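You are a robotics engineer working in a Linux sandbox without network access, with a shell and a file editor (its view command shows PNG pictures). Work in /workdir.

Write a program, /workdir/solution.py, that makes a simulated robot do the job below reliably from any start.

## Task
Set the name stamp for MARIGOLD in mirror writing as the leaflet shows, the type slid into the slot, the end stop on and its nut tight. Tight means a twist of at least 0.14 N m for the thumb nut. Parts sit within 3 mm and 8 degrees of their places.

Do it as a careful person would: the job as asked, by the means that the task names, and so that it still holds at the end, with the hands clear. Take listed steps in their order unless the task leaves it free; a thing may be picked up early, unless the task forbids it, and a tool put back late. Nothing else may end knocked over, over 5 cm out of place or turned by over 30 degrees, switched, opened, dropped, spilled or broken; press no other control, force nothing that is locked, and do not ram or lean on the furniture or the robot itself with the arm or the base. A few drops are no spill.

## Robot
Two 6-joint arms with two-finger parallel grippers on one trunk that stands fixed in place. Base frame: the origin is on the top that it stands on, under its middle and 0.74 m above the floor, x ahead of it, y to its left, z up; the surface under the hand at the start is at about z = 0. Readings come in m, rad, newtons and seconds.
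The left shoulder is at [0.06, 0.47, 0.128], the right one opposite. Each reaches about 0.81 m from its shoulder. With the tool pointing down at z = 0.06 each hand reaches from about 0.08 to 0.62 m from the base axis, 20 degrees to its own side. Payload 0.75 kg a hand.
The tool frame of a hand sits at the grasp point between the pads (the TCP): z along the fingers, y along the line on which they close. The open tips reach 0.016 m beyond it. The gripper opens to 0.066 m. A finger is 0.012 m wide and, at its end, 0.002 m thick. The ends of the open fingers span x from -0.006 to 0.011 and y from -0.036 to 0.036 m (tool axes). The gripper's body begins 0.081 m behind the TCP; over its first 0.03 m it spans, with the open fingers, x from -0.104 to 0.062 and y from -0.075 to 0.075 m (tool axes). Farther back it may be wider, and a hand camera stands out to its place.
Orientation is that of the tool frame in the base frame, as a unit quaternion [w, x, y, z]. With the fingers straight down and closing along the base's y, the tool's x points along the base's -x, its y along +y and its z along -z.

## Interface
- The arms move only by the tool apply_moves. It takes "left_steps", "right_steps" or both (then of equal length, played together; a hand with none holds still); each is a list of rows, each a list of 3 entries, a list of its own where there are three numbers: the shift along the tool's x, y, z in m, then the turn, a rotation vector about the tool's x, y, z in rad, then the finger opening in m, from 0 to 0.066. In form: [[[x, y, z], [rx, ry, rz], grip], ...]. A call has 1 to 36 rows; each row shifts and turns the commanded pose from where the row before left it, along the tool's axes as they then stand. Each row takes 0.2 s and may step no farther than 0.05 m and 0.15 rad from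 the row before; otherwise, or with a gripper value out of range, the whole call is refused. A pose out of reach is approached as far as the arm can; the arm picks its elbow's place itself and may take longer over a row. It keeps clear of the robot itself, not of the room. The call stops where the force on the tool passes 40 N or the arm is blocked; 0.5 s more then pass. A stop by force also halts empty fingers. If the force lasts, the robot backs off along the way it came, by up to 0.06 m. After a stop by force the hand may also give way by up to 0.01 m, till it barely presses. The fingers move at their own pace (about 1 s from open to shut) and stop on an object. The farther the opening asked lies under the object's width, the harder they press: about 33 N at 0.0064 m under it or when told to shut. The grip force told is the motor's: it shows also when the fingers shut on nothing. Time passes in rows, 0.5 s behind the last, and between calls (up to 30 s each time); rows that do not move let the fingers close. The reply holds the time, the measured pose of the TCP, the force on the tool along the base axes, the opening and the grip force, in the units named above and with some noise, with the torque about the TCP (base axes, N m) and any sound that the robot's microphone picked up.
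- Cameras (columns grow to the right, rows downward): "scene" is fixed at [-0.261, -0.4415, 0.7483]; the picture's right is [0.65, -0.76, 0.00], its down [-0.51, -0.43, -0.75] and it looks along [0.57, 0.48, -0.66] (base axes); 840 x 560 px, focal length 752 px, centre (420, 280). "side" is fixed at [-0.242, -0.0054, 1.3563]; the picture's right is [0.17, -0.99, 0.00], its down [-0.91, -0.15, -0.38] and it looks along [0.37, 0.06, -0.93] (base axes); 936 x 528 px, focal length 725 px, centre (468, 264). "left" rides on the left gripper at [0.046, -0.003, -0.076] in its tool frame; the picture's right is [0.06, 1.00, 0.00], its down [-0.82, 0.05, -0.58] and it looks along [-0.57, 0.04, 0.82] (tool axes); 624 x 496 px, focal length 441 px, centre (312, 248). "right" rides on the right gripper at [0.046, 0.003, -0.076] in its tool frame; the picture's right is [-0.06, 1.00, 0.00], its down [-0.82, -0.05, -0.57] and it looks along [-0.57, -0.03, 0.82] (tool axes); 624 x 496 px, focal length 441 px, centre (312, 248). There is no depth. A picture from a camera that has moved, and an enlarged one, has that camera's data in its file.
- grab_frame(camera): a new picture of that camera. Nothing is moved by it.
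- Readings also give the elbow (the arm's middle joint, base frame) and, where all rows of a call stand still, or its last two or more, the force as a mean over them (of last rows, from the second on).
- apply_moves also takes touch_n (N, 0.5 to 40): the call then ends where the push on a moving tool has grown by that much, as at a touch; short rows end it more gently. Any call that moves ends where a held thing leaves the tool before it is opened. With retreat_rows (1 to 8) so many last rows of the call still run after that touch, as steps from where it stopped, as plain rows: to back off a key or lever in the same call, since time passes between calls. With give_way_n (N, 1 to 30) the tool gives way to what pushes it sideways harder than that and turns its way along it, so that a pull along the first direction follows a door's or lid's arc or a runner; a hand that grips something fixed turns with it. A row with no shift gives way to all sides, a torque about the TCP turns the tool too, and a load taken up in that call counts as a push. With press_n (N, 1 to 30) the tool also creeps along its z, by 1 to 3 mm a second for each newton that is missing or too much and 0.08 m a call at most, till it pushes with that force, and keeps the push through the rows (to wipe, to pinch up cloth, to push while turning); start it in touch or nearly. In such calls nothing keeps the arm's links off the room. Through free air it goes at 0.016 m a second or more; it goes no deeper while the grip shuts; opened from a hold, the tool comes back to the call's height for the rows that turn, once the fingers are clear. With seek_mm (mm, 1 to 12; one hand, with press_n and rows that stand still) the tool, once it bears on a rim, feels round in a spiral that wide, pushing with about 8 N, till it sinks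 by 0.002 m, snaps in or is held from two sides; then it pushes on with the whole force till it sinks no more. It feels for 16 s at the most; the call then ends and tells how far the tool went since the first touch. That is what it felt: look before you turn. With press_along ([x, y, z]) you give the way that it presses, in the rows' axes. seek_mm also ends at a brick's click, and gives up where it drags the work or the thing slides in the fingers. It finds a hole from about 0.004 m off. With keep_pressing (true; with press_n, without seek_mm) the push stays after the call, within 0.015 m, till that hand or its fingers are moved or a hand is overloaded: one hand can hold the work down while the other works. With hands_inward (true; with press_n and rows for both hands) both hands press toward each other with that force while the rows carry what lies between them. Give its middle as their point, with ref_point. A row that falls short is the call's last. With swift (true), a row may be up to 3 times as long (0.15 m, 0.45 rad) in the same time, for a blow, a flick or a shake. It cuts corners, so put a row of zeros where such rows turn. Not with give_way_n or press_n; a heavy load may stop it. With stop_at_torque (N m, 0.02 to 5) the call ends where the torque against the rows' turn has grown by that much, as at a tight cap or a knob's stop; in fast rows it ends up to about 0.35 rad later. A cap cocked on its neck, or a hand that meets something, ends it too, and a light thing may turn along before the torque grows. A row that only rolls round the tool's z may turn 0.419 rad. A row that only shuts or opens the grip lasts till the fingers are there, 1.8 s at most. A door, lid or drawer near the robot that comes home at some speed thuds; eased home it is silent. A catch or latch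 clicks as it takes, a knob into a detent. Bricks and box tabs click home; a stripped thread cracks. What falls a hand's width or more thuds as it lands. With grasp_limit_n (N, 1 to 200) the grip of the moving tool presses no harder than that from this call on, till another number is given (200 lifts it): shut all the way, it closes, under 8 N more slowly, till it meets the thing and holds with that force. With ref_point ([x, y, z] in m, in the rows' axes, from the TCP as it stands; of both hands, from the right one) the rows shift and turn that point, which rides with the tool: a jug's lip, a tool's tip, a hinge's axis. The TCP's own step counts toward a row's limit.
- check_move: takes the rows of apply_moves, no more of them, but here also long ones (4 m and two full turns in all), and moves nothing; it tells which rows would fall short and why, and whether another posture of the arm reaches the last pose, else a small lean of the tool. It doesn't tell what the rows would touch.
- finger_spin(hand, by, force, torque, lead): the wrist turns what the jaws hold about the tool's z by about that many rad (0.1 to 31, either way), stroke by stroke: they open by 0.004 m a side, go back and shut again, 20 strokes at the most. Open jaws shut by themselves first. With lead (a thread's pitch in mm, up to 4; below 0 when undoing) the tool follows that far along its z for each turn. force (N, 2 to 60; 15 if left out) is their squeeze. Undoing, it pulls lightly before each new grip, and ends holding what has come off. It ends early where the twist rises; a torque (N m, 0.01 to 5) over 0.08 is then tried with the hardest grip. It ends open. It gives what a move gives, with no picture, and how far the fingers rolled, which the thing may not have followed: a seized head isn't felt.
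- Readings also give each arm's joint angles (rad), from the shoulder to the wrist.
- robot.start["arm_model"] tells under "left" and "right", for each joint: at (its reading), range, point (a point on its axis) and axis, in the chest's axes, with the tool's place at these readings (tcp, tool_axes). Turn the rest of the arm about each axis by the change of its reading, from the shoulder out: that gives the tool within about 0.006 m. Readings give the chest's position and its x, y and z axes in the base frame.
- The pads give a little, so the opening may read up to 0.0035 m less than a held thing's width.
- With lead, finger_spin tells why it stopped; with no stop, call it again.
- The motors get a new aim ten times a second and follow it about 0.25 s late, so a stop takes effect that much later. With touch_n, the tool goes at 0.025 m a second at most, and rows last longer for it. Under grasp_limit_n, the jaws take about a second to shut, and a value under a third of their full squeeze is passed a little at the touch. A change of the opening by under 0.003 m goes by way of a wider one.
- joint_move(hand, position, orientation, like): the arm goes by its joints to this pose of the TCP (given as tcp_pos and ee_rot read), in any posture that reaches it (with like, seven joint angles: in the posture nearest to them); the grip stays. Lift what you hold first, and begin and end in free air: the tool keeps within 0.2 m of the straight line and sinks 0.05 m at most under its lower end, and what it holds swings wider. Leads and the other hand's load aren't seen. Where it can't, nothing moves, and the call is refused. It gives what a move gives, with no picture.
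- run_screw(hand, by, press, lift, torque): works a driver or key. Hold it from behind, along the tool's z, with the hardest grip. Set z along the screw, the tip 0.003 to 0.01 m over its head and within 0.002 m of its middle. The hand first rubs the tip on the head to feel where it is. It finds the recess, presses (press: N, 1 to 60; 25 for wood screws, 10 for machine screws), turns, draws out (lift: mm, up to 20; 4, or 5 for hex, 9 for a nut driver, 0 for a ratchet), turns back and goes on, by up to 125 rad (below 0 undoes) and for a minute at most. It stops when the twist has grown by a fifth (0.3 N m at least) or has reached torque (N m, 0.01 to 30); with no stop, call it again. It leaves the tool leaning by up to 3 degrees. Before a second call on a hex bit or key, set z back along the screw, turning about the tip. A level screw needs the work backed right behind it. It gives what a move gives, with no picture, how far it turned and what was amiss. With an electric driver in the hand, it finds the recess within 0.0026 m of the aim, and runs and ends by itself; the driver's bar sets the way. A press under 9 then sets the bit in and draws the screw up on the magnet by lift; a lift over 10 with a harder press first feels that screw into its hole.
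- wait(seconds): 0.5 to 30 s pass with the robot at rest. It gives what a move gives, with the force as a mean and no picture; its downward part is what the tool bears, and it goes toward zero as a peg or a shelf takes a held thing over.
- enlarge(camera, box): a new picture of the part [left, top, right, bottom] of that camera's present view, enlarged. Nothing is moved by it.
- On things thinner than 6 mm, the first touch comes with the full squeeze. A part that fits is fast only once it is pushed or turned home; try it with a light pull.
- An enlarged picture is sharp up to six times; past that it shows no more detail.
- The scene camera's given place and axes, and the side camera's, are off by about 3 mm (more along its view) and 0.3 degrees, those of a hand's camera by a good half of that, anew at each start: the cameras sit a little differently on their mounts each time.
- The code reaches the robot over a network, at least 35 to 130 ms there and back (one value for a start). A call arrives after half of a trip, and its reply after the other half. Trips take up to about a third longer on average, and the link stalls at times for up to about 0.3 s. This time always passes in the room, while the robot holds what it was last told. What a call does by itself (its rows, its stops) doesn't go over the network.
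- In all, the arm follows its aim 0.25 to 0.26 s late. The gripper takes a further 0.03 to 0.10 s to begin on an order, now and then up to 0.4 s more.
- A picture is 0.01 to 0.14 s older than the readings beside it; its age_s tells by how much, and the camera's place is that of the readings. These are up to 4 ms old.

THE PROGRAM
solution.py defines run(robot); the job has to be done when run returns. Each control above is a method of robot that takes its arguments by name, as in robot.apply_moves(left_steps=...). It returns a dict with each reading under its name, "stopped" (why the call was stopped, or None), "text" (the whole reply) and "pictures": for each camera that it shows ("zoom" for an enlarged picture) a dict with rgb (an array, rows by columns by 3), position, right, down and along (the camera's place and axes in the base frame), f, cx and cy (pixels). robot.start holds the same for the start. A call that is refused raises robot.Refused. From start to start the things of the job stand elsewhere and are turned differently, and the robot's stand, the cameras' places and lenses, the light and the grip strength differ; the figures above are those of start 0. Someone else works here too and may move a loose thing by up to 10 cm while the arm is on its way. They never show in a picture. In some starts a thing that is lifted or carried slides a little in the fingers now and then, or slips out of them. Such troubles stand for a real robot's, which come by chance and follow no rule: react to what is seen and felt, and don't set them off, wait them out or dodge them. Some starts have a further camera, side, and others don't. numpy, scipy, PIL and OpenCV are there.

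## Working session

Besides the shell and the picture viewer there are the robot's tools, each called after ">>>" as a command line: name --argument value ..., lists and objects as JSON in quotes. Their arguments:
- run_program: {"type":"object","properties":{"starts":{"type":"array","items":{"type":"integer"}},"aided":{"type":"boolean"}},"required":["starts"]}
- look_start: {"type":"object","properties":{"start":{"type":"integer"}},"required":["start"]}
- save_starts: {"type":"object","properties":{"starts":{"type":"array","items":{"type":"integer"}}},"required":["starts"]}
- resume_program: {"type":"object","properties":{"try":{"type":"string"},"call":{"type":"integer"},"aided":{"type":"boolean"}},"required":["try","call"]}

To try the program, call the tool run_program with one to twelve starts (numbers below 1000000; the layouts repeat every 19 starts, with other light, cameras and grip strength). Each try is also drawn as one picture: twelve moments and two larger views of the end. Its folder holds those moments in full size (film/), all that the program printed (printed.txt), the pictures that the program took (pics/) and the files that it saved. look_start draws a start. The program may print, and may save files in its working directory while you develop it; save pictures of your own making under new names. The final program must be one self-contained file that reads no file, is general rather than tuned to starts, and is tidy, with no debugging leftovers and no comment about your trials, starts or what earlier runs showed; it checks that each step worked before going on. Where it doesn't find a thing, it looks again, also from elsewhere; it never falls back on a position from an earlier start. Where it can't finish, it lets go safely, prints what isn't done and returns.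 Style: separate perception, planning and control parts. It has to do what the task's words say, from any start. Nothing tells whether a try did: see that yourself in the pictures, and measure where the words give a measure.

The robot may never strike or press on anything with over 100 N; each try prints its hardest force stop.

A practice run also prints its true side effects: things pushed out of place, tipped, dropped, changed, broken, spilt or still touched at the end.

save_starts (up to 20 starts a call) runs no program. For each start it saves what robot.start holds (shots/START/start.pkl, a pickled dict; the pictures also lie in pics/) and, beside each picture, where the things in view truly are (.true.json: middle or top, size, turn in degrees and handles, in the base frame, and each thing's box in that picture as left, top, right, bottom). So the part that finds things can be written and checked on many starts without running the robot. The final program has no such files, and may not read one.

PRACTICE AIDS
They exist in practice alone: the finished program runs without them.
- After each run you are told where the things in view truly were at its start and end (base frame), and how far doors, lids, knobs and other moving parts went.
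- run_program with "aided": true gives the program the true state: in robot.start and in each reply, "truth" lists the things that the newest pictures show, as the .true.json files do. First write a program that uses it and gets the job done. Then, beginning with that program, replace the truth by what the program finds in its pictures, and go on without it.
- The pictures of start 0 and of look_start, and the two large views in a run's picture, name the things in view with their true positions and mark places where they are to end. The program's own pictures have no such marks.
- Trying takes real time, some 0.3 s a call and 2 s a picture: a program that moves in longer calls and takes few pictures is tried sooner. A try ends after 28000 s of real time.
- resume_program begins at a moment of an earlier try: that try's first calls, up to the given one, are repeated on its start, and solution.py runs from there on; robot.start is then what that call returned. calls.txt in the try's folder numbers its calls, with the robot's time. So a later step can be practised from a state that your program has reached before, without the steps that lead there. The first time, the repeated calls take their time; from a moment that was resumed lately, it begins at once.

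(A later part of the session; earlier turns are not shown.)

View /workdir/tmp/a.png

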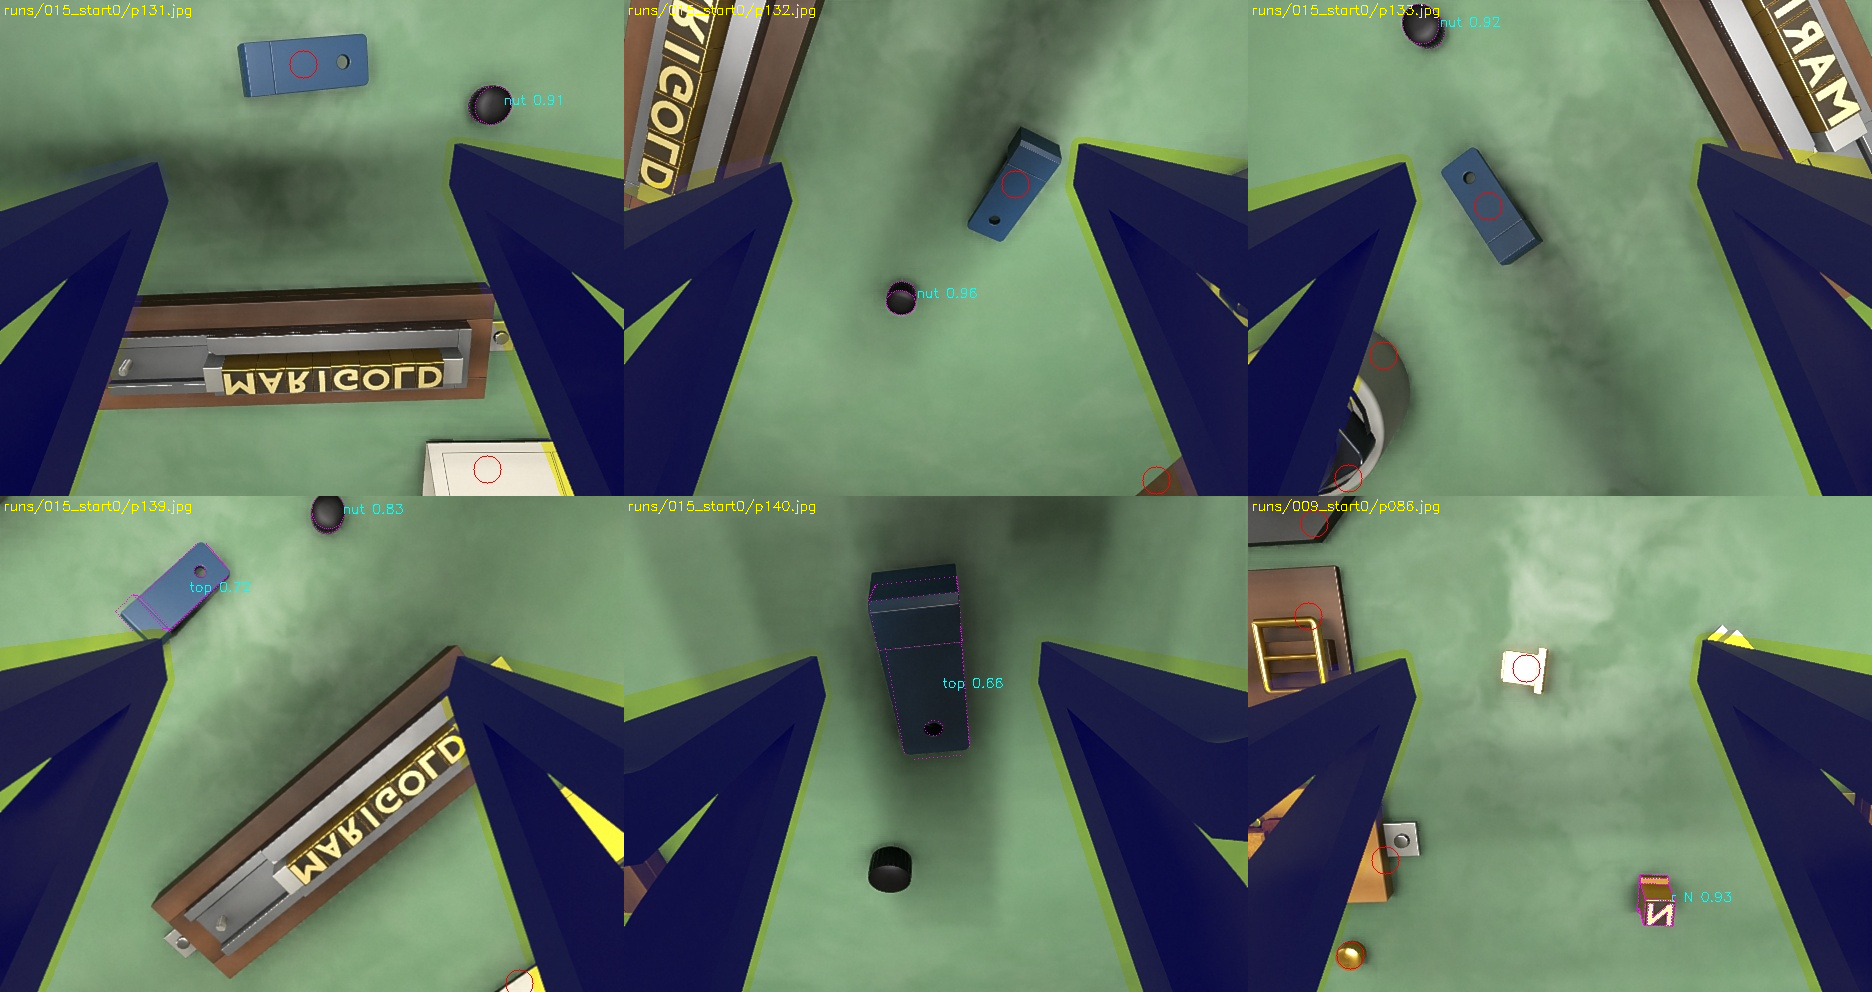

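```bash
cd /workdir && wc -l src/*.py && cat build.sh && cat src/a_parts.py
```

```text
   241 src/a_parts.py
   460 src/b_perception.py
   150 src/c_model.py
   226 src/d_planning.py
   235 src/e_control.py
   470 src/f_job.py
     1 src/x0.py
    52 src/x1.py
     8 src/x2.py
    18 src/x3.py
    25 src/x4.py
    32 src/x5.py
    11 src/x6.py
   125 src/z_debug.py
  2054 total
#!/bin/bash
cd /workdir; cat src/[a-f]_*.py "$@" > solution.py; python3 -m py_compile solution.py
"""Set the name stamp for MARIGOLD: slide the type into the holder, put on the end stop, tighten the nut.

The file has five parts: geometry and the shapes of the things, perception, the arm model,
planning, and control with the job itself. Lengths are in millimetres and angles in radians;
a pose is a 4 x 4 matrix in the base frame.
"""
from collections import namedtuple
from contextlib import suppress
from functools import cached_property, partial
from itertools import product

import cv2
import numpy as np
from scipy import ndimage
from scipy.spatial.transform import Rotation

# ======================================================================================
# Geometry and shapes
# ======================================================================================

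DEG = np.pi / 180


def pose(position=(0, 0, 0), turn=(0, 0, 0)):
    matrix = np.eye(4)
    matrix[:3, :3] = cv2.Rodrigues(np.array(turn, float))[0]
    matrix[:3, 3] = position
    return matrix


def about_x(angle):
    return pose(turn=(angle, 0, 0))


def about_y(angle):
    return pose(turn=(0, angle, 0))


def about_z(angle):
    return pose(turn=(0, 0, angle))


def upright(x, y, yaw, z=0.0):
    return pose((x, y, z), (0, 0, yaw))


def inverse(matrix):
    result = np.eye(4)
    result[:3, :3] = matrix[:3, :3].T
    result[:3, 3] = -matrix[:3, 3] @ matrix[:3, :3]
    return result


def transform(matrix, points):
    return np.asarray(points, float) @ matrix[:3, :3].T + matrix[:3, 3]


def difference(a, b):
    """The shift and the rotation vector, in base axes, that take pose b to pose a."""
    return np.r_[a[:3, 3] - b[:3, 3], Rotation.from_matrix(a[:3, :3] @ b[:3, :3].T).as_rotvec()]


def displaced(matrix, step):
    """The pose shifted by step[:3] and turned about its own origin by step[3:], in base axes."""
    result = pose(matrix[:3, 3] + step[:3], step[3:])
    result[:3, :3] = result[:3, :3] @ matrix[:3, :3]
    return result


def raised(matrix, height):
    return pose((0, 0, height)) @ matrix


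def heading(matrix):
    return np.arctan2(matrix[1, 0], matrix[0, 0])


def wrapped(angle, period=2 * np.pi):
    return (angle + period / 2) % period - period / 2


def distance(a, b):
    return np.linalg.norm(np.subtract(a, b), axis=-1)


def chain(points):
    return list(zip(points, points[1:]))


def loop(points):
    return chain(list(points) + [points[0]])


def rectangle(x0, x1, y0, y1, z):
    return loop([(x0, y0, z), (x1, y0, z), (x1, y1, z), (x0, y1, z)])


def ring(radius_x, radius_y, count=20):
    return [(radius_x * np.cos(a), radius_y * np.sin(a)) for a in np.arange(count) * 2 * np.pi / count]


def circle(x, z, radius, count=20):
    return loop([(x + a, b, z) for a, b in ring(radius, radius, count)])


class Shape:
    """A rigid thing: the boxes that it fills, the edges that a camera sees, and the turns in which it can lie."""

    def __init__(self, name, boxes, edges, spacing=1.0, symmetry=2 * np.pi, fallen=()):
        self.name, self.symmetry, self.rests = name, symmetry, [np.eye(4), *fallen]
        self.boxes = np.array([(np.minimum(a, b), np.maximum(a, b)) for a, b in boxes], float)
        self.low, self.high = self.boxes[:, 0].min(0), self.boxes[:, 1].max(0)
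        self.middle, self.size = (self.low + self.high) / 2, self.high - self.low
        self.corners = np.array([corner for box in self.boxes for corner in product(*box.T)])
        points, tangents = [], []
        for start, end in np.array(edges, float):
            length = distance(start, end)
            count = max(1, int(length / spacing))
            points.append(start + np.outer((np.arange(count) + 0.5) / count, end - start))
            tangents.append(np.tile((end - start) / length, (count, 1)))
        self.points, self.tangents = np.vstack(points), np.vstack(tangents)

    def grounded(self, turn):
        """Its pose when, turned so, it touches the table with its middle over the origin."""
        place = turn @ pose(-self.middle)
        return raised(place, -transform(place, self.corners)[:, 2].min())

    def hides(self, points, eye, margin=-0.3):
        """Which points lie behind the shape as seen from the eye (all in its own frame)."""
        rays = eye - points
        rays[np.abs(rays) < 1e-9] = 1e-9
        a = (self.boxes[:, None, 0] - margin - points) / rays
        b = (self.boxes[:, None, 1] + margin - points) / rays
        near, far = np.minimum(a, b).max(2), np.maximum(a, b).min(2)
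        return ((near < far) & (far > 0) & (near < 1)).any(0)

    def gap(self, points):
        """Signed distance of points (in its own frame) from the shape."""
        out = np.maximum(self.boxes[:, None, 0] - points, points - self.boxes[:, None, 1])
        return (np.linalg.norm(np.maximum(out, 0), axis=2) + np.minimum(out.max(2), 0)).min(0)


# A piece of type stands on its origin; x runs along the slot and y toward the top of its letter.
FOOT, FOOT_TOP, BODY, LETTER_FACE, LETTER_TOP, BLANK_TOP = 13.0, 5.2, 8.83, 24.1, 26.0, 21.0
# The mat hides so much of what stands on it.
MAT = 1.0
# Width of each piece and the outline of its mirrored letter.
LETTERS = {
    "A": (18.0, [[(-1, 7.3), (-7.1, -7.3), (-4.3, -7.3), (-2.5, -3.3), (2.5, -3.3), (4.3, -7.3), (7.1, -7.3), (1, 7.3)],
                 [(0, 2.7), (1.3, -0.7), (-1.3, -0.7)]]),
    "D": (17.0, [[(6.6, 7.3), (0.8, 7.3), (-1.8, 7), (-4, 5.8), (-5.6, 4), (-6.6, 1), (-6.6, -1), (-5.6, -4), (-4, -5.8),
                  (-1.8, -7), (0.8, -7.3), (6.6, -7.3)],
                 [(3.7, 4.6), (0.7, 4.6), (-1.9, 3.8), (-3.6, 1.3), (-3.6, -1.3), (-1.9, -3.8), (0.7, -4.6), (3.7, -4.6)]]),
    "E": (15.2, [[(-5.2, 7.3), (-5.2, 4.6), (2, 4.6), (2, 1.3), (-5, 1.3), (-5, -1.3), (2, -1.3), (2, -4.6), (-5.6, -4.6),
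                  (-5.6, -7.3), (5.7, -7.3), (5.7, 7.3)]]),
    "G": (17.3, [[(-6.3, 6), (-6.3, 3.1), (-2.9, 4.4), (0.6, 4.3), (3, 2.6), (3.9, -0.2), (3.5, -2.1), (1.9, -3.9),
                  (-1.4, -4.7), (-3.7, -4.3), (-3.7, -2.4), (-1.2, -2.4), (-1.2, 0.3), (-6.7, 0.3), (-6.7, -6.1), (-2.6, -7.3),
                  (1.3, -7.1), (3.6, -6.1), (5.5, -4.4), (6.8, -1.4), (6.8, 1), (5.6, 4), (3.8, 5.8), (1.5, 6.9), (-2, 7.2)]]),
    "I": (11.0, [[(-1.5, 7.3), (-1.5, -7.3), (1.5, -7.3), (1.5, 7.3)]]),
    "L": (14.3, [[(5.3, 7.3), (2, 7.3), (2, -4.6), (-5.3, -4.6), (-5.3, -7.3), (5.3, -7.3)]]),
    "M": (21.0, [[(8.6, 7.3), (5.4, 7.3), (0, 2), (-5.4, 7.3), (-8.6, 7.3), (-8.6, -7.3), (-5, -7.3), (-5, 2.3), (0, -2.4),
                  (5, 2.3), (5, -7.3), (8.6, -7.3)]]),
    "N": (18.6, [[(7.4, 7.3), (4.9, 7.3), (-4.4, -2.4), (-4.4, 7.3), (-7.4, 7.3), (-7.4, -7.3), (-4.9, -7.3), (4.4, 2.4),
                  (4.4, -7.3), (7.4, -7.3)]]),
    "O": (19.1, [ring(7.7, 7.4), ring(4.7, 4.6)]),
    "R": (15.8, [[(6.1, 7.3), (0.5, 7.2), (-2, 5.7), (-2.8, 4.4), (-2.9, 2.1), (-1.1, -0.5), (-6, -7.3), (-2.6, -7.3),
                  (0.2, -3.2), (2.4, -1.4), (3.2, -1.4), (3.2, -7.3), (6.1, -7.3)],
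                 [(0.7, 4.5), (3.2, 4.6), (3.2, 1.2), (1.2, 1.3), (0, 2.2), (0, 3.4)]]),
}

# The holder lies on its origin; x runs along the slot toward the open end.
SLOT_END, LIPS_START, SLOT_FLOOR, WALL_TOP, LIPS_TOP, STUD, STUD_TOP = -110.3, 46.4, 20.0, 25.2, 28.6, 103.1, 32.0
# The end stop lies on its origin; x runs from its block to its hole.
STOP_END, STOP_SIDE, STOP_HOLE, STOP_PLATE, STOP_BLOCK, STOP_TOP = 33.8, 12.9, 19.95, 3.6, -18.9, 17.7
NUT_RADIUS, NUT_TOP = 9.85, 12.6


def type_shape(name, width, top, outlines=(), symmetry=2 * np.pi):
    w = width / 2 - 0.15
    edges = rectangle(-w, w, -BODY, BODY, top) + rectangle(-w, w, -FOOT, FOOT, 0)
    for side in (1, -1):
        edges += rectangle(-w, w, side * BODY, side * FOOT, FOOT_TOP)
        for x in (w, -w):
            edges += [((x, side * BODY, FOOT_TOP), (x, side * BODY, top)), ((x, side * FOOT, 0), (x, side * FOOT, FOOT_TOP))]
    for outline in outlines:
        edges += loop([(1.03 * x, 1.03 * y, LETTER_TOP) for x, y in outline])
    boxes = [((-w, -FOOT, 0), (w, FOOT, FOOT_TOP)), ((-w, -BODY, 0), (w, BODY, top))]
    flank = np.pi / 2 + np.arctan2(FOOT - BODY, top - FOOT_TOP)
    fallen = about_y(np.pi / 2), about_y(-np.pi / 2), about_x(flank), about_x(-flank), about_x(np.pi)
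    shape = Shape(name, boxes, edges, symmetry=symmetry, fallen=fallen)
    shape.width = width
    return shape


def stop_shape():
    edges = rectangle(-STOP_END, STOP_BLOCK, -STOP_SIDE, STOP_SIDE, STOP_TOP) + circle(STOP_HOLE, STOP_PLATE, 3.5, 16)
    edges += [((x, -y, z), (x, y, z)) for x, y, z in ((-STOP_END, STOP_SIDE, 0), (STOP_BLOCK, STOP_SIDE, STOP_PLATE),
                                                    (STOP_END, 10, 0), (STOP_END, 10, STOP_PLATE))]
    for y in (STOP_SIDE, -STOP_SIDE):
        edges += chain([(STOP_END - 3, y, 0), (-STOP_END, y, 0), (-STOP_END, y, STOP_TOP)])
        edges += chain([(STOP_END - 3, y, STOP_PLATE), (STOP_BLOCK, y, STOP_PLATE), (STOP_BLOCK, y, STOP_TOP)])
    boxes = [((-STOP_END, -STOP_SIDE, 0), (x, STOP_SIDE, z)) for x, z in ((STOP_END, STOP_PLATE), (STOP_BLOCK, STOP_TOP))]
    back = np.pi - np.arctan2(STOP_TOP - STOP_PLATE, STOP_END - STOP_BLOCK)
    return Shape("end stop", boxes, edges, 1.5, fallen=(about_x(np.pi / 2), about_x(-np.pi / 2), about_y(-np.pi / 2), about_y(back)))


def nut_shape():
    boxes = [((-x, -y, 0), (x, y, NUT_TOP)) for x, y in ((9.4, 2.6), (8.4, 4.9), (6.9, 6.9), (4.9, 8.4), (2.6, 9.4))]
    edges = circle(0, NUT_TOP, NUT_RADIUS, 48) + circle(0, 0, NUT_RADIUS - 0.3, 40)
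    return Shape("thumb nut", boxes, edges, symmetry=DEG, fallen=(about_y(np.pi / 2), about_y(np.pi)))


def holder_shape():
    length, width, wood, steel_x, steel_y, trough, lip = 134.9, 39.9, 17.7, 118.0, 22.0, 13.5, 9.5
    edges = rectangle(-length, length, -width, width, wood) + rectangle(-length, length, -width, width, 0)
    edges += circle(STUD, STUD_TOP - 0.3, 2.05, 12)
    edges += [((x, -y, z), (x, y, z)) for x, y, z in ((steel_x, trough, SLOT_FLOOR), (-steel_x, steel_y, LIPS_TOP),
                                                    (SLOT_END, steel_y, LIPS_TOP), (SLOT_END, lip, SLOT_FLOOR))]
    boxes = [((-length, -width, 0), (length, width, wood)), ((-steel_x, -steel_y, 0), (steel_x, steel_y, SLOT_FLOOR)),
             ((-steel_x, -steel_y, 0), (SLOT_END, steel_y, LIPS_TOP)), ((-156.5, -11.5, 0), (156.5, 11.5, 3.3)),
             ((STUD - 2.2, -2.2, 0), (STUD + 2.2, 2.2, STUD_TOP - 0.3))]
    for s in (1, -1):
        edges += rectangle(LIPS_START, steel_x, s * steel_y, s * (trough + 1.5), WALL_TOP)
        edges += [((LIPS_START, s * trough, z), (steel_x, s * trough, z)) for z in (WALL_TOP - 1.5, SLOT_FLOOR)]
        edges += chain([(x, s * y, LIPS_TOP) for x, y in ((-steel_x, steel_y), (LIPS_START, steel_y), (LIPS_START, lip + 3.4),
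                                                        (LIPS_START - 4.9, lip), (SLOT_END, lip))])
        edges += chain([(s * length, 11.5, 3.3), (s * 156.5, 11.5, 3.3), (s * 156.5, -11.5, 3.3), (s * length, -11.5, 3.3)])
        edges += [((s * length, y, wood), (s * 119, y, wood)) for y in (22.45, -22.45)]
        boxes += [((-steel_x, s * trough, 0), (steel_x, s * steel_y, WALL_TOP - 1.5)),
                  ((-steel_x, s * (trough + 1.5), 0), (steel_x, s * steel_y, WALL_TOP)),
                  ((-steel_x, s * lip, WALL_TOP), (LIPS_START - 4.9, s * steel_y, LIPS_TOP)),
                  ((-steel_x, s * (lip + 3.4), WALL_TOP), (LIPS_START, s * steel_y, LIPS_TOP))]
    return Shape("holder", boxes, edges, 2.0)


TYPE = {letter: type_shape("letter " + letter, width, LETTER_FACE, outlines, np.pi if letter in "INO" else 2 * np.pi)
        for letter, (width, outlines) in LETTERS.items()}
BLANK, STOP, NUT, HOLDER = type_shape("blank", 12.0, BLANK_TOP, symmetry=np.pi), stop_shape(), nut_shape(), holder_shape()
# From the closed end on, as the leaflet shows it: the name runs backward between two blanks.
ROW = [BLANK] + [TYPE[letter] for letter in reversed("MARIGOLD")] + [BLANK]
```

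```bash
cd /workdir && cat src/b_perception.py
```

```text
# ======================================================================================
# Perception
# ======================================================================================

Fit = namedtuple("Fit", "shape pose score seen information")
DIRECTIONS = 12


def belief(shifts, degrees, frame=np.eye(4)):
    """How firmly a pose is expected, from its spread along and about the axes of a frame."""
    axes = np.kron(np.eye(2), frame[:3, :3])
    return axes @ np.diag(1 / np.square(np.r_[shifts, np.multiply(degrees, DEG)])) @ axes.T


ON_TABLE = belief((10, 10, 0.3), (0.1, 0.1, 15))


class Picture:
    """One picture, the pose of its camera (x right, y down, z along) and what blocks its view."""

    def __init__(self, data, camera=None):
        self.rgb, self.focal = np.asarray(data["rgb"]), data["f"]
        self.centre = np.array([data["cx"], data["cy"]]) - 0.5
        self.size = np.array(self.rgb.shape[1::-1])
        self.camera = self.stated_camera(data) if camera is None else camera
        self.open = np.ones(self.rgb.shape[:2], np.uint8)
        self._edge_maps = {}

    @staticmethod
    def stated_camera(data):
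        axes = Rotation.from_matrix(np.array([data["right"], data["down"], data["along"]]).T)
        return pose(1000 * np.array(data["position"]), axes.as_rotvec())

    @property
    def eye(self):
        return self.camera[:3, 3]

    def project(self, points):
        local = (points - self.eye) @ self.camera[:3, :3]
        return local[..., :2] / np.maximum(local[..., 2:], 1) * self.focal + self.centre

    def ray(self, pixels):
        flat = (np.asarray(pixels) - self.centre) / self.focal
        rays = np.concatenate([flat, np.ones_like(flat[..., :1])], -1) @ self.camera[:3, :3].T
        return rays / np.linalg.norm(rays, axis=-1, keepdims=True)

    def on_plane(self, pixel, height):
        ray = self.ray(pixel)
        return self.eye + ray * (height - self.eye[2]) / min(ray[2], -0.05)

    def resolution(self, points):
        """Pixels per millimetre at the points."""
        return self.focal / np.maximum((points - self.eye) @ self.camera[:3, 2], 1)

    def paint(self, mask, corners, value, margin=0):
        """Fill the outline of a convex body into a mask."""
        pixels = np.clip(self.project(corners), -20000, 20000).round().astype(np.int32)
        hull = cv2.convexHull(pixels)
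        cv2.fillConvexPoly(mask, hull, value)
        if margin:
            cv2.polylines(mask, [hull], True, value, 2 * margin)

    def erase(self, mask, shape, place, margin):
        for corners in transform(place, shape.corners).reshape(-1, 8, 3):
            self.paint(mask, corners, 0, margin)

    def shows(self, pixels, border=3):
        inside = ((pixels >= border) & (pixels < self.size - 1 - border)).all(-1)
        index = np.clip(pixels, 0, self.size - 1).astype(int)
        return inside & (self.open[index[..., 1], index[..., 0]] > 0)

    def rectify(self, image, grid):
        pixels = self.project(grid).astype(np.float32)
        return cv2.remap(image, pixels[..., 0], pixels[..., 1], cv2.INTER_LINEAR)

    @cached_property
    def tone(self):
        return cv2.GaussianBlur(np.log(self.rgb.astype(np.float32) + 25), (0, 0), 0.6)

    @cached_property
    def colour(self):
        """Redness, blueness and lightness of each pixel on a log scale, relative to the green mat."""
        red, green, blue = cv2.split(np.log(cv2.GaussianBlur(self.rgb.astype(np.float32), (0, 0), 0.8) + 6))
        planes = np.dstack([red - green, blue - green, green])
        greenish = (planes[..., 0] + planes[..., 1] < -0.25) & (planes[..., 0] < 0.05) & (self.open > 0)
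        return planes - (np.median(planes[greenish][::7], axis=0) if greenish.any() else np.float32([-0.3, -0.3, 4.9]))

    @cached_property
    def mat(self):
        red, blue, light = cv2.split(self.colour)
        return ((np.hypot(red, 0.8 * blue) < 0.15) & (light > -1.3)).astype(np.uint8)

    @cached_property
    def brass(self):
        red, blue, _ = cv2.split(self.colour)
        return ((red - blue > 0.4) & (blue < 0.05) & (red > 0.1)).astype(np.uint8)

    def edge_maps(self, shrink):
        """For each of twelve directions, how much like an edge across it each pixel of the shrunk picture is."""
        if shrink not in self._edge_maps:
            small = cv2.resize(self.tone, None, fx=1 / shrink, fy=1 / shrink, interpolation=cv2.INTER_AREA)
            gx, gy = cv2.Sobel(small, cv2.CV_32F, 1, 0) / 8, cv2.Sobel(small, cv2.CV_32F, 0, 1) / 8
            xx, xy, yy = (gx * gx).sum(2), (gx * gy).sum(2), (gy * gy).sum(2)
            total = xx + yy + 1e-9
            strength = np.sqrt(total) / (np.sqrt(total) + 0.05)
            strength *= cv2.resize(self.open, small.shape[1::-1], interpolation=cv2.INTER_NEAREST)
            maps = []
            for angle in np.arange(DIRECTIONS) * np.pi / DIRECTIONS:
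                c, s = float(np.cos(angle)), float(np.sin(angle))
                share = np.square(np.square((c * c * xx + 2 * c * s * xy + s * s * yy) / total))
                maps.append(cv2.GaussianBlur(share * strength, (0, 0), 0.8))
            self._edge_maps[shrink] = np.array(maps)
        return self._edge_maps[shrink]


def visible_edges(picture, shape, place, others=(), stride=1):
    """Edge points of a placed shape that nothing hides: in space, in the picture, and their normals there."""
    local, tangents = shape.points[::stride], shape.tangents[::stride]
    free = ~shape.hides(local, transform(inverse(place), picture.eye))
    points = transform(place, local)
    if points[:, 2].min() < 3:
        points[:, 2] = np.maximum(points[:, 2], points[:, 2].min() + MAT)
    for other in others:
        back = inverse(other.pose)
        free &= ~other.shape.hides(transform(back, points), transform(back, picture.eye), other.margin)
    points = points[free]
    pixels = picture.project(points)
    along = picture.project(points + 0.1 * tangents[free] @ place[:3, :3].T) - pixels
    along /= np.linalg.norm(along, axis=1, keepdims=True) + 1e-12
    return points, pixels, along[:, ::-1] * (1, -1)


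def search(picture, shape, guesses, reach, grain, others=(), keep=3):
    """Slide each guessed pose over the picture by up to reach (mm) and return those that lie best on its edges."""
    scale = picture.resolution(transform(guesses[0], shape.middle))
    shrink = int(np.clip(round(scale * grain), 1, 4))
    span = int(np.ceil(reach * scale / shrink))
    maps = picture.edge_maps(shrink)
    found = []
    for guess in guesses:
        points, pixels, normals = visible_edges(picture, shape, guess, others, 1 + len(shape.points) // 250)
        cells = np.round((pixels + 0.5) / shrink - 0.5).astype(int)
        near = ((cells > -span) & (cells < np.array(maps.shape[:0:-1]) + span)).all(1)
        if near.sum() < 10:
            continue
        cells, normals = cells[near], normals[near]
        low, high = cells.min(0) - span, cells.max(0) + span + 1
        part = maps[:, max(low[1], 0):high[1], max(low[0], 0):high[0]]
        before = np.maximum(-low, 0)
        after = high - low - before - part.shape[:0:-1]
        part = np.pad(part, ((0, 0), (before[1], after[1]), (before[0], after[0])))
        windows = np.lib.stride_tricks.sliding_window_view(part, (2 * span + 1, 2 * span + 1), (1, 2))
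        bins = np.round(np.arctan2(normals[:, 1], normals[:, 0]) / np.pi * DIRECTIONS).astype(int) % DIRECTIONS
        cells -= low + span
        votes = windows[bins, cells[:, 1], cells[:, 0]].sum(0) / len(points)
        row, column = np.unravel_index(votes.argmax(), votes.shape)
        middle = np.clip(pixels[near], 0, picture.size).mean(0)
        swing = np.cross(picture.ray(middle), picture.ray(middle + shrink * np.array([column - span, row - span])))
        found.append((votes.max(), pose(picture.eye, swing) @ pose(-picture.eye) @ guess, guess))
    found.sort(key=lambda entry: -entry[0])
    return [(start, guess) for _, start, guess in found[:keep]]


def edge_offsets(picture, pixels, normals, blur):
    """How far along its normal each point is from an edge in the picture, and how sure that is."""
    steps = np.arange(-np.ceil(2.5 * blur) - 2, np.ceil(2.5 * blur) + 2.5)
    profile = 0
    for side in (-1.5, 0, 1.5):
        probes = (pixels + side * normals[:, ::-1] * (1, -1))[:, None] + steps[:, None] * normals[:, None]
        probes = probes.astype(np.float32)
        profile = profile + cv2.remap(picture.tone, probes[..., 0], probes[..., 1], cv2.INTER_LINEAR,
                                      borderMode=cv2.BORDER_REPLICATE)
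    slope = np.linalg.norm(profile[:, 2:] - profile[:, :-2], axis=2) / 3
    left, middle, right = slope[:, :-2], slope[:, 1:-1], slope[:, 2:]
    peak = (middle > left) & (middle >= right)
    offsets = steps[2:-2] + np.where(peak, 0.5 * (left - right) / np.where(peak, left - 2 * middle + right, 1), 0)
    weights = peak * middle ** 2 / (middle ** 2 + 0.08 ** 2) * np.exp(-0.5 * (offsets / blur) ** 2)
    total = weights.sum(1)
    return (weights * offsets).sum(1) / (total + 1e-9), np.minimum(total, 1)


def refine(picture, shape, start, expected, prior, others=(), blurs=(4, 3, 2.5, 2, 1.5, 1.5, 1.2, 1.2, 1.2)):
    """Pull a pose onto the picture's edges, while the prior holds it near the expected pose."""
    place = start
    for blur in blurs:
        points, pixels, normals = visible_edges(picture, shape, place, others)
        shown = picture.shows(pixels)
        if shown.sum() < 12:
            return Fit(shape, place, 0.0, 0.0, np.zeros((6, 6)))
        points, pixels, normals = points[shown], pixels[shown], normals[shown]
        offsets, weights = edge_offsets(picture, pixels, normals, blur)
        inward = -(normals * (pixels - picture.centre)).sum(1) / picture.focal
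        pull = np.c_[normals, inward] @ picture.camera[:3, :3].T * picture.resolution(points)[:, None]
        jacobian = np.c_[pull, np.cross(points - place[:3, 3], pull)]
        weighted = jacobian.T * weights / 4
        information = weighted @ jacobian
        step = np.linalg.solve(information + prior, 1.4 * weighted @ offsets + prior @ difference(expected, place))
        place = displaced(place, step)
    return Fit(shape, place, weights.mean(), shown.mean(), information)


def locate(picture, shape, guesses, reach, prior, others=(), grain=0.7, keep=3):
    """The best fit of a shape within reach of the guessed poses."""
    starts = [(guesses[0], guesses[0])] + search(picture, shape, guesses, reach, grain, others, keep)
    return best_fit(refine(picture, shape, start, guess, prior, others) for start, guess in starts)


def best_fit(fits):
    return max(fits, key=lambda fit: fit.score * fit.seen ** 0.3)


def turned(place, angles):
    return [displaced(place, np.array([0, 0, 0, 0, 0, angle])) for angle in angles]


def plane_grid(low, high, step, height):
    x, y = np.meshgrid(np.arange(low[0], high[0], step), np.arange(low[1], high[1], step), indexing="ij")
    return np.dstack([x, y, np.full_like(x, height, float)])


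class LetterReader:
    """Tells the letters and their turn by correlating the picture, seen from straight above, with their faces."""

    HALF, STEP = 13, 6 * DEG

    def __init__(self):
        self.entries, faces, masks = [], [], []
        side = 2 * self.HALF + 1
        for letter, (width, outlines) in LETTERS.items():
            for yaw in np.arange(0, TYPE[letter].symmetry - 1e-6, self.STEP):
                spin = about_z(yaw)[:2, :2]
                frame = [(x * (width / 2 - 0.7), y * (BODY - 0.3)) for x, y in ((1, 1), (1, -1), (-1, -1), (-1, 1))]
                layers = []
                for polygons in (outlines, [frame]):
                    fine = np.zeros((4 * side, 4 * side), np.uint8)
                    cv2.fillPoly(fine, [np.int32(((np.array(p) @ spin.T)[:, ::-1] * 4 + 2 * side - 0.5) * 16 + 0.5)
                                        for p in polygons], 255, shift=4)
                    layers.append(cv2.resize(fine, (side, side), interpolation=cv2.INTER_AREA).astype(np.float32))
                mask = (layers[1] > 127).ravel()
                face = cv2.GaussianBlur(layers[0], (0, 0), 0.6).ravel()
                face = (face - face[mask].mean()) * mask
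                self.entries.append((letter, yaw))
                faces.append(face / np.linalg.norm(face))
                masks.append(mask)
        self.faces, self.masks = np.float32(faces).T, np.float32(masks).T

    def read(self, picture, region):
        """Likely letters in a region of the picture, as (likeness, shape, pose), the best first."""
        rows, columns = np.nonzero(region)
        spots = np.array([picture.on_plane(pixel, LETTER_TOP)
                          for pixel in cv2.convexHull(np.c_[columns, rows].astype(np.int32))[:, 0]])
        low, high = spots.min(0)[:2] - self.HALF, spots.max(0)[:2] + self.HALF + 1
        if (high - low).max() > 250:
            return []
        grid = plane_grid(low, high, 1.0, LETTER_TOP)
        light = picture.rgb[..., :2].mean(2, dtype=np.float32)
        light = cv2.GaussianBlur(light, (0, 0), max(0.3, 0.35 * picture.resolution(spots[0])))
        inner = np.s_[self.HALF:-self.HALF, self.HALF:-self.HALF]
        inside = picture.rectify(region, grid)[inner] > 0
        if not inside.any():
            return []
        patches = np.lib.stride_tricks.sliding_window_view(picture.rectify(light, grid), (2 * self.HALF + 1,) * 2)
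        patches = patches[inside].reshape(inside.sum(), -1)
        count = self.masks.sum(0)
        spread = np.square(patches) @ self.masks - np.square(patches @ self.masks) / count
        likeness = patches @ self.faces / np.sqrt(np.maximum(spread, 0) + 60 * count)
        spots, best, values = grid[inner][inside], likeness.argmax(1), likeness.max(1)
        found = []
        while values.max() > 0.7:
            index = values.argmax()
            letter, yaw = self.entries[best[index]]
            found.append((values[index], TYPE[letter], upright(*spots[index, :2], yaw)))
            values[distance(spots, spots[index]) < 3] = 0
        return found


def blobs(mask, smallest):
    count, labels, stats, centres = cv2.connectedComponentsWithStats(mask)
    return [((labels == k).astype(np.uint8), centres[k]) for k in range(1, count) if stats[k, cv2.CC_STAT_AREA] >= smallest]


def disc(radius):
    return cv2.getStructuringElement(cv2.MORPH_ELLIPSE, (2 * max(1, int(radius)) + 1,) * 2)


def overlap(fit, others):
    """How deep a fitted thing would stand inside others."""
    points = transform(fit.pose, fit.shape.points)
    return max(-other.gap(points).min() for other in others)


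def find_things(picture, reader, known, on_floor):
    """Fits of the loose things that stand in a picture, and the places of blobs that fit no standing thing."""
    rest = (1 - picture.mat) * picture.open
    for thing in known:
        picture.erase(rest, thing.shape, thing.pose, 3)
    coarse = np.stack(np.meshgrid(np.arange(2, picture.size[0], 4), np.arange(2, picture.size[1], 4)), -1)
    rays = picture.ray(coarse)
    spots = picture.eye + rays * (LETTER_TOP - picture.eye[2]) / np.minimum(rays[..., 2:], -0.05)
    usable = on_floor(spots) & (picture.resolution(spots) * np.sqrt(np.maximum(-rays[..., 2], 0)) > 0.85)
    rest *= cv2.resize(usable.astype(np.uint8), tuple(picture.size), interpolation=cv2.INTER_NEAREST)
    fits = []
    for region, centre in blobs(cv2.morphologyEx(rest, cv2.MORPH_CLOSE, disc(2)), 120):
        if (region & picture.brass).sum() < 25:
            continue
        for likeness, shape, guess in reader.read(picture, region)[:12]:
            if all(distance(guess[:2, 3], fit.pose[:2, 3]) > 13 for fit in fits):
                fit = refine(picture, shape, guess, guess, ON_TABLE, known, (2, 1.5, 1.5, 1.2, 1.2, 1.2))
                if fit.score > 0.7 and fit.score + likeness > 1.58 and fit.seen > 0.7:
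                    fits.append(fit)
    for fit in fits:
        picture.erase(rest, fit.shape, fit.pose, 2 + int(picture.resolution(fit.pose[:3, 3])))
    strays = []
    for region, centre in blobs(cv2.morphologyEx(rest, cv2.MORPH_OPEN, disc(1)), 80):
        spot = picture.on_plane(centre, 10)
        area = region.sum() / picture.resolution(spot) ** 2
        red, blue, light = np.median(picture.colour[region > 0], axis=0)
        if not 70 < area < 4000:
            continue
        if blue - red > 0.3 and area > 500:
            shapes = [STOP]
        elif picture.brass[region > 0].mean() < 0.3 and area < 1300:
            shapes = [BLANK, NUT] if light < -0.5 else [BLANK]
        else:
            shapes = []
        tried = [locate(picture, shape, turned(upright(*spot[:2], 0), np.arange(0, shape.symmetry - 1e-6, 9 * DEG)),
                        12 if shape is STOP else 9, ON_TABLE, known) for shape in shapes]
        best = max(tried, key=lambda fit: fit.score, default=None)
        if best and best.score > 0.72 and best.seen > 0.75 and overlap(best, known) < 3:
            fits.append(best)
        elif area > 200:
            strays.append(spot)
    return fits, strays


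def find_holder(pictures):
    """Rough poses of the holder, the likeliest first: a wooden frame with mat all round it."""
    step, low, high = 4.0, (60, -420), (620, 420)
    grid = plane_grid(low, high, step, 14)
    wood, mat = 0, 0
    for picture in pictures:
        red, blue, _ = cv2.split(picture.colour)
        wood = wood + picture.rectify(np.float32((red > 0.45) & (np.abs(blue) < 0.45) & (picture.open > 0)), grid)
        mat = mat + picture.rectify(np.float32(picture.mat * picture.open), grid)
    offsets = plane_grid((-45 * step, -45 * step), (45.5 * step, 45.5 * step), step, 0)
    found = []
    for yaw in np.arange(-130, -49, 4) * DEG:
        x, y, _ = np.abs(transform(about_z(-yaw), offsets)).transpose(2, 0, 1)
        inside = (x < HOLDER.boxes[0, 1, 0]) & (y < HOLDER.high[1])
        frame = inside & ((x > 118) | (y > 22))
        around = (x < 160) & (y < 62) & ~inside
        score = (cv2.filter2D(wood, -1, np.float32(frame - 0.5 * around)) + cv2.filter2D(mat, -1, np.float32(0.3 * around - inside)))
        score[(np.abs(grid[..., 1]) > 260) | (grid[..., 0] < 160) | (grid[..., 0] > 480)] = -np.inf
        index = np.unravel_index(score.argmax(), score.shape)
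        found.append((score.max(), upright(*grid[index][:2], yaw)))
    return [place for _, place in sorted(found, key=lambda entry: -entry[0])]


class Thing:
    """A thing whose place is known."""

    def __init__(self, shape, place, margin=0.0):
        self.shape, self.pose, self.margin = shape, place, margin

    @property
    def middle(self):
        return transform(self.pose, self.shape.middle)

    @property
    def standing(self):
        return self.pose[2, 2] > 0.97

    def gap(self, points):
        return self.shape.gap(transform(inverse(self.pose), points))


class Scene:
    """What the pictures have told so far: the holder, the parts in it, the loose things and the free floor."""

    CELL, LOW, HIGH = 5.0, (-80, -480), (640, 540)
    NEAREST_LEAFLET, LEAFLET_LEAN = 380.0, 0.32
    STANDS = ((0, 0, 50), (60, 470, 105), (60, -470, 105))

    def __init__(self):
        self.reader = LetterReader()
        self.holder, self.set, self.loose, self.strays = None, [], [], []
        self.floor = plane_grid(self.LOW, self.HIGH, self.CELL, 0)
        self.seen_free = np.zeros(self.floor.shape[:2], bool)
        self.seen_close = np.zeros(self.floor.shape[:2], bool)
        self.backdrop = np.full(self.floor.shape[1], self.NEAREST_LEAFLET)

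    @property
    def fixed(self):
        return [self.holder] + self.set

    def move_holder(self, place):
        """Take a better estimate of the holder's pose; what is set in it goes along."""
        change = place @ inverse(self.holder.pose)
        for thing in self.fixed:
            thing.pose = change @ thing.pose

    def backdrop_at(self, y):
        return np.interp(y, self.floor[0, :, 1], self.backdrop)

    def on_floor(self, points, margin=0.0):
        """Whether loose parts may lie at these points."""
        x, y = points[..., 0], points[..., 1]
        free = (x > self.LOW[0] + margin) & (x < np.maximum(self.backdrop_at(y), 480) + 45 - margin) & (np.abs(y - 30) < 480)
        for stand_x, stand_y, radius in self.STANDS:
            free &= np.hypot(x - stand_x, y - stand_y) > radius + margin
        return free

    def note_floor(self, picture):
        """Mark where a picture shows bare mat; the leaflets stand where the bare mat ends."""
        self.seen_free |= picture.rectify(picture.mat * picture.open * 255, self.floor) > 200
        free = ndimage.binary_opening(self.seen_free, np.ones((2, 2))) | (self.floor[..., 0] < self.NEAREST_LEAFLET)
        blocked = ndimage.binary_opening(np.pad(~free, ((0, 12), (0, 0)), constant_values=True), np.ones((11, 1)))
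        self.backdrop = ndimage.median_filter(self.LOW[0] + self.CELL * blocked.argmax(0), 15)

    def note_things(self, picture):
        """Bring the loose things up to date with a picture; returns those that it shows."""
        fits, strays = find_things(picture, self.reader, self.fixed, self.on_floor)
        self.loose = [thing for thing in self.loose if not self.is_gone(picture, thing)]
        self.strays = [spot for spot in self.strays if not self.shows_bare(picture, spot)]
        shown = []
        for fit in sorted(fits, key=lambda entry: entry.score):
            found = Thing(fit.shape, fit.pose)
            self.loose = [thing for thing in self.loose if distance(thing.middle, found.middle) > 14] + [found]
            shown.append(found)
        for spot in strays:
            self.strays = [other for other in self.strays if distance(other, spot) > 20] + [spot]
        self.strays = [spot for spot in self.strays if all(thing.gap(spot[None])[0] > 12 for thing in self.loose)]
        self.seen_close |= self.well_shown(picture, self.floor + (0, 0, 13))
        return [thing for thing in shown if thing in self.loose]

    def is_gone(self, picture, thing):
        if self.shows_bare(picture, thing.middle):
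            return True
        if not self.well_shown(picture, thing.middle[None, None])[0, 0]:
            return False
        others = [other for other in self.fixed + self.loose if other is not thing]
        return locate(picture, thing.shape, [thing.pose], 6, ON_TABLE, others).score < 0.55

    @staticmethod
    def well_shown(picture, points):
        """Whether a part at each of the points would be wholly in the picture and large enough to tell."""
        room = cv2.distanceTransform(np.pad(picture.open, 1), cv2.DIST_L2, 3)[1:-1, 1:-1]
        scale = picture.resolution(points)
        steep = (picture.eye[2] - points[..., 2]) / distance(points, picture.eye)
        ahead = (points - picture.eye) @ picture.camera[:3, 2] > 30
        return ahead & (picture.rectify(room, points) > 22 * scale) & (scale * np.sqrt(np.maximum(steep, 0)) > 1.1) & (steep > 0.6)

    @staticmethod
    def shows_bare(picture, point):
        pixels = picture.project(point + np.array(list(product((-5, 0, 5), (-5, 0, 5), (0,)))))
        if not picture.shows(pixels).all():
            return False
        return picture.mat[pixels[:, 1].astype(int), pixels[:, 0].astype(int)].all()
```

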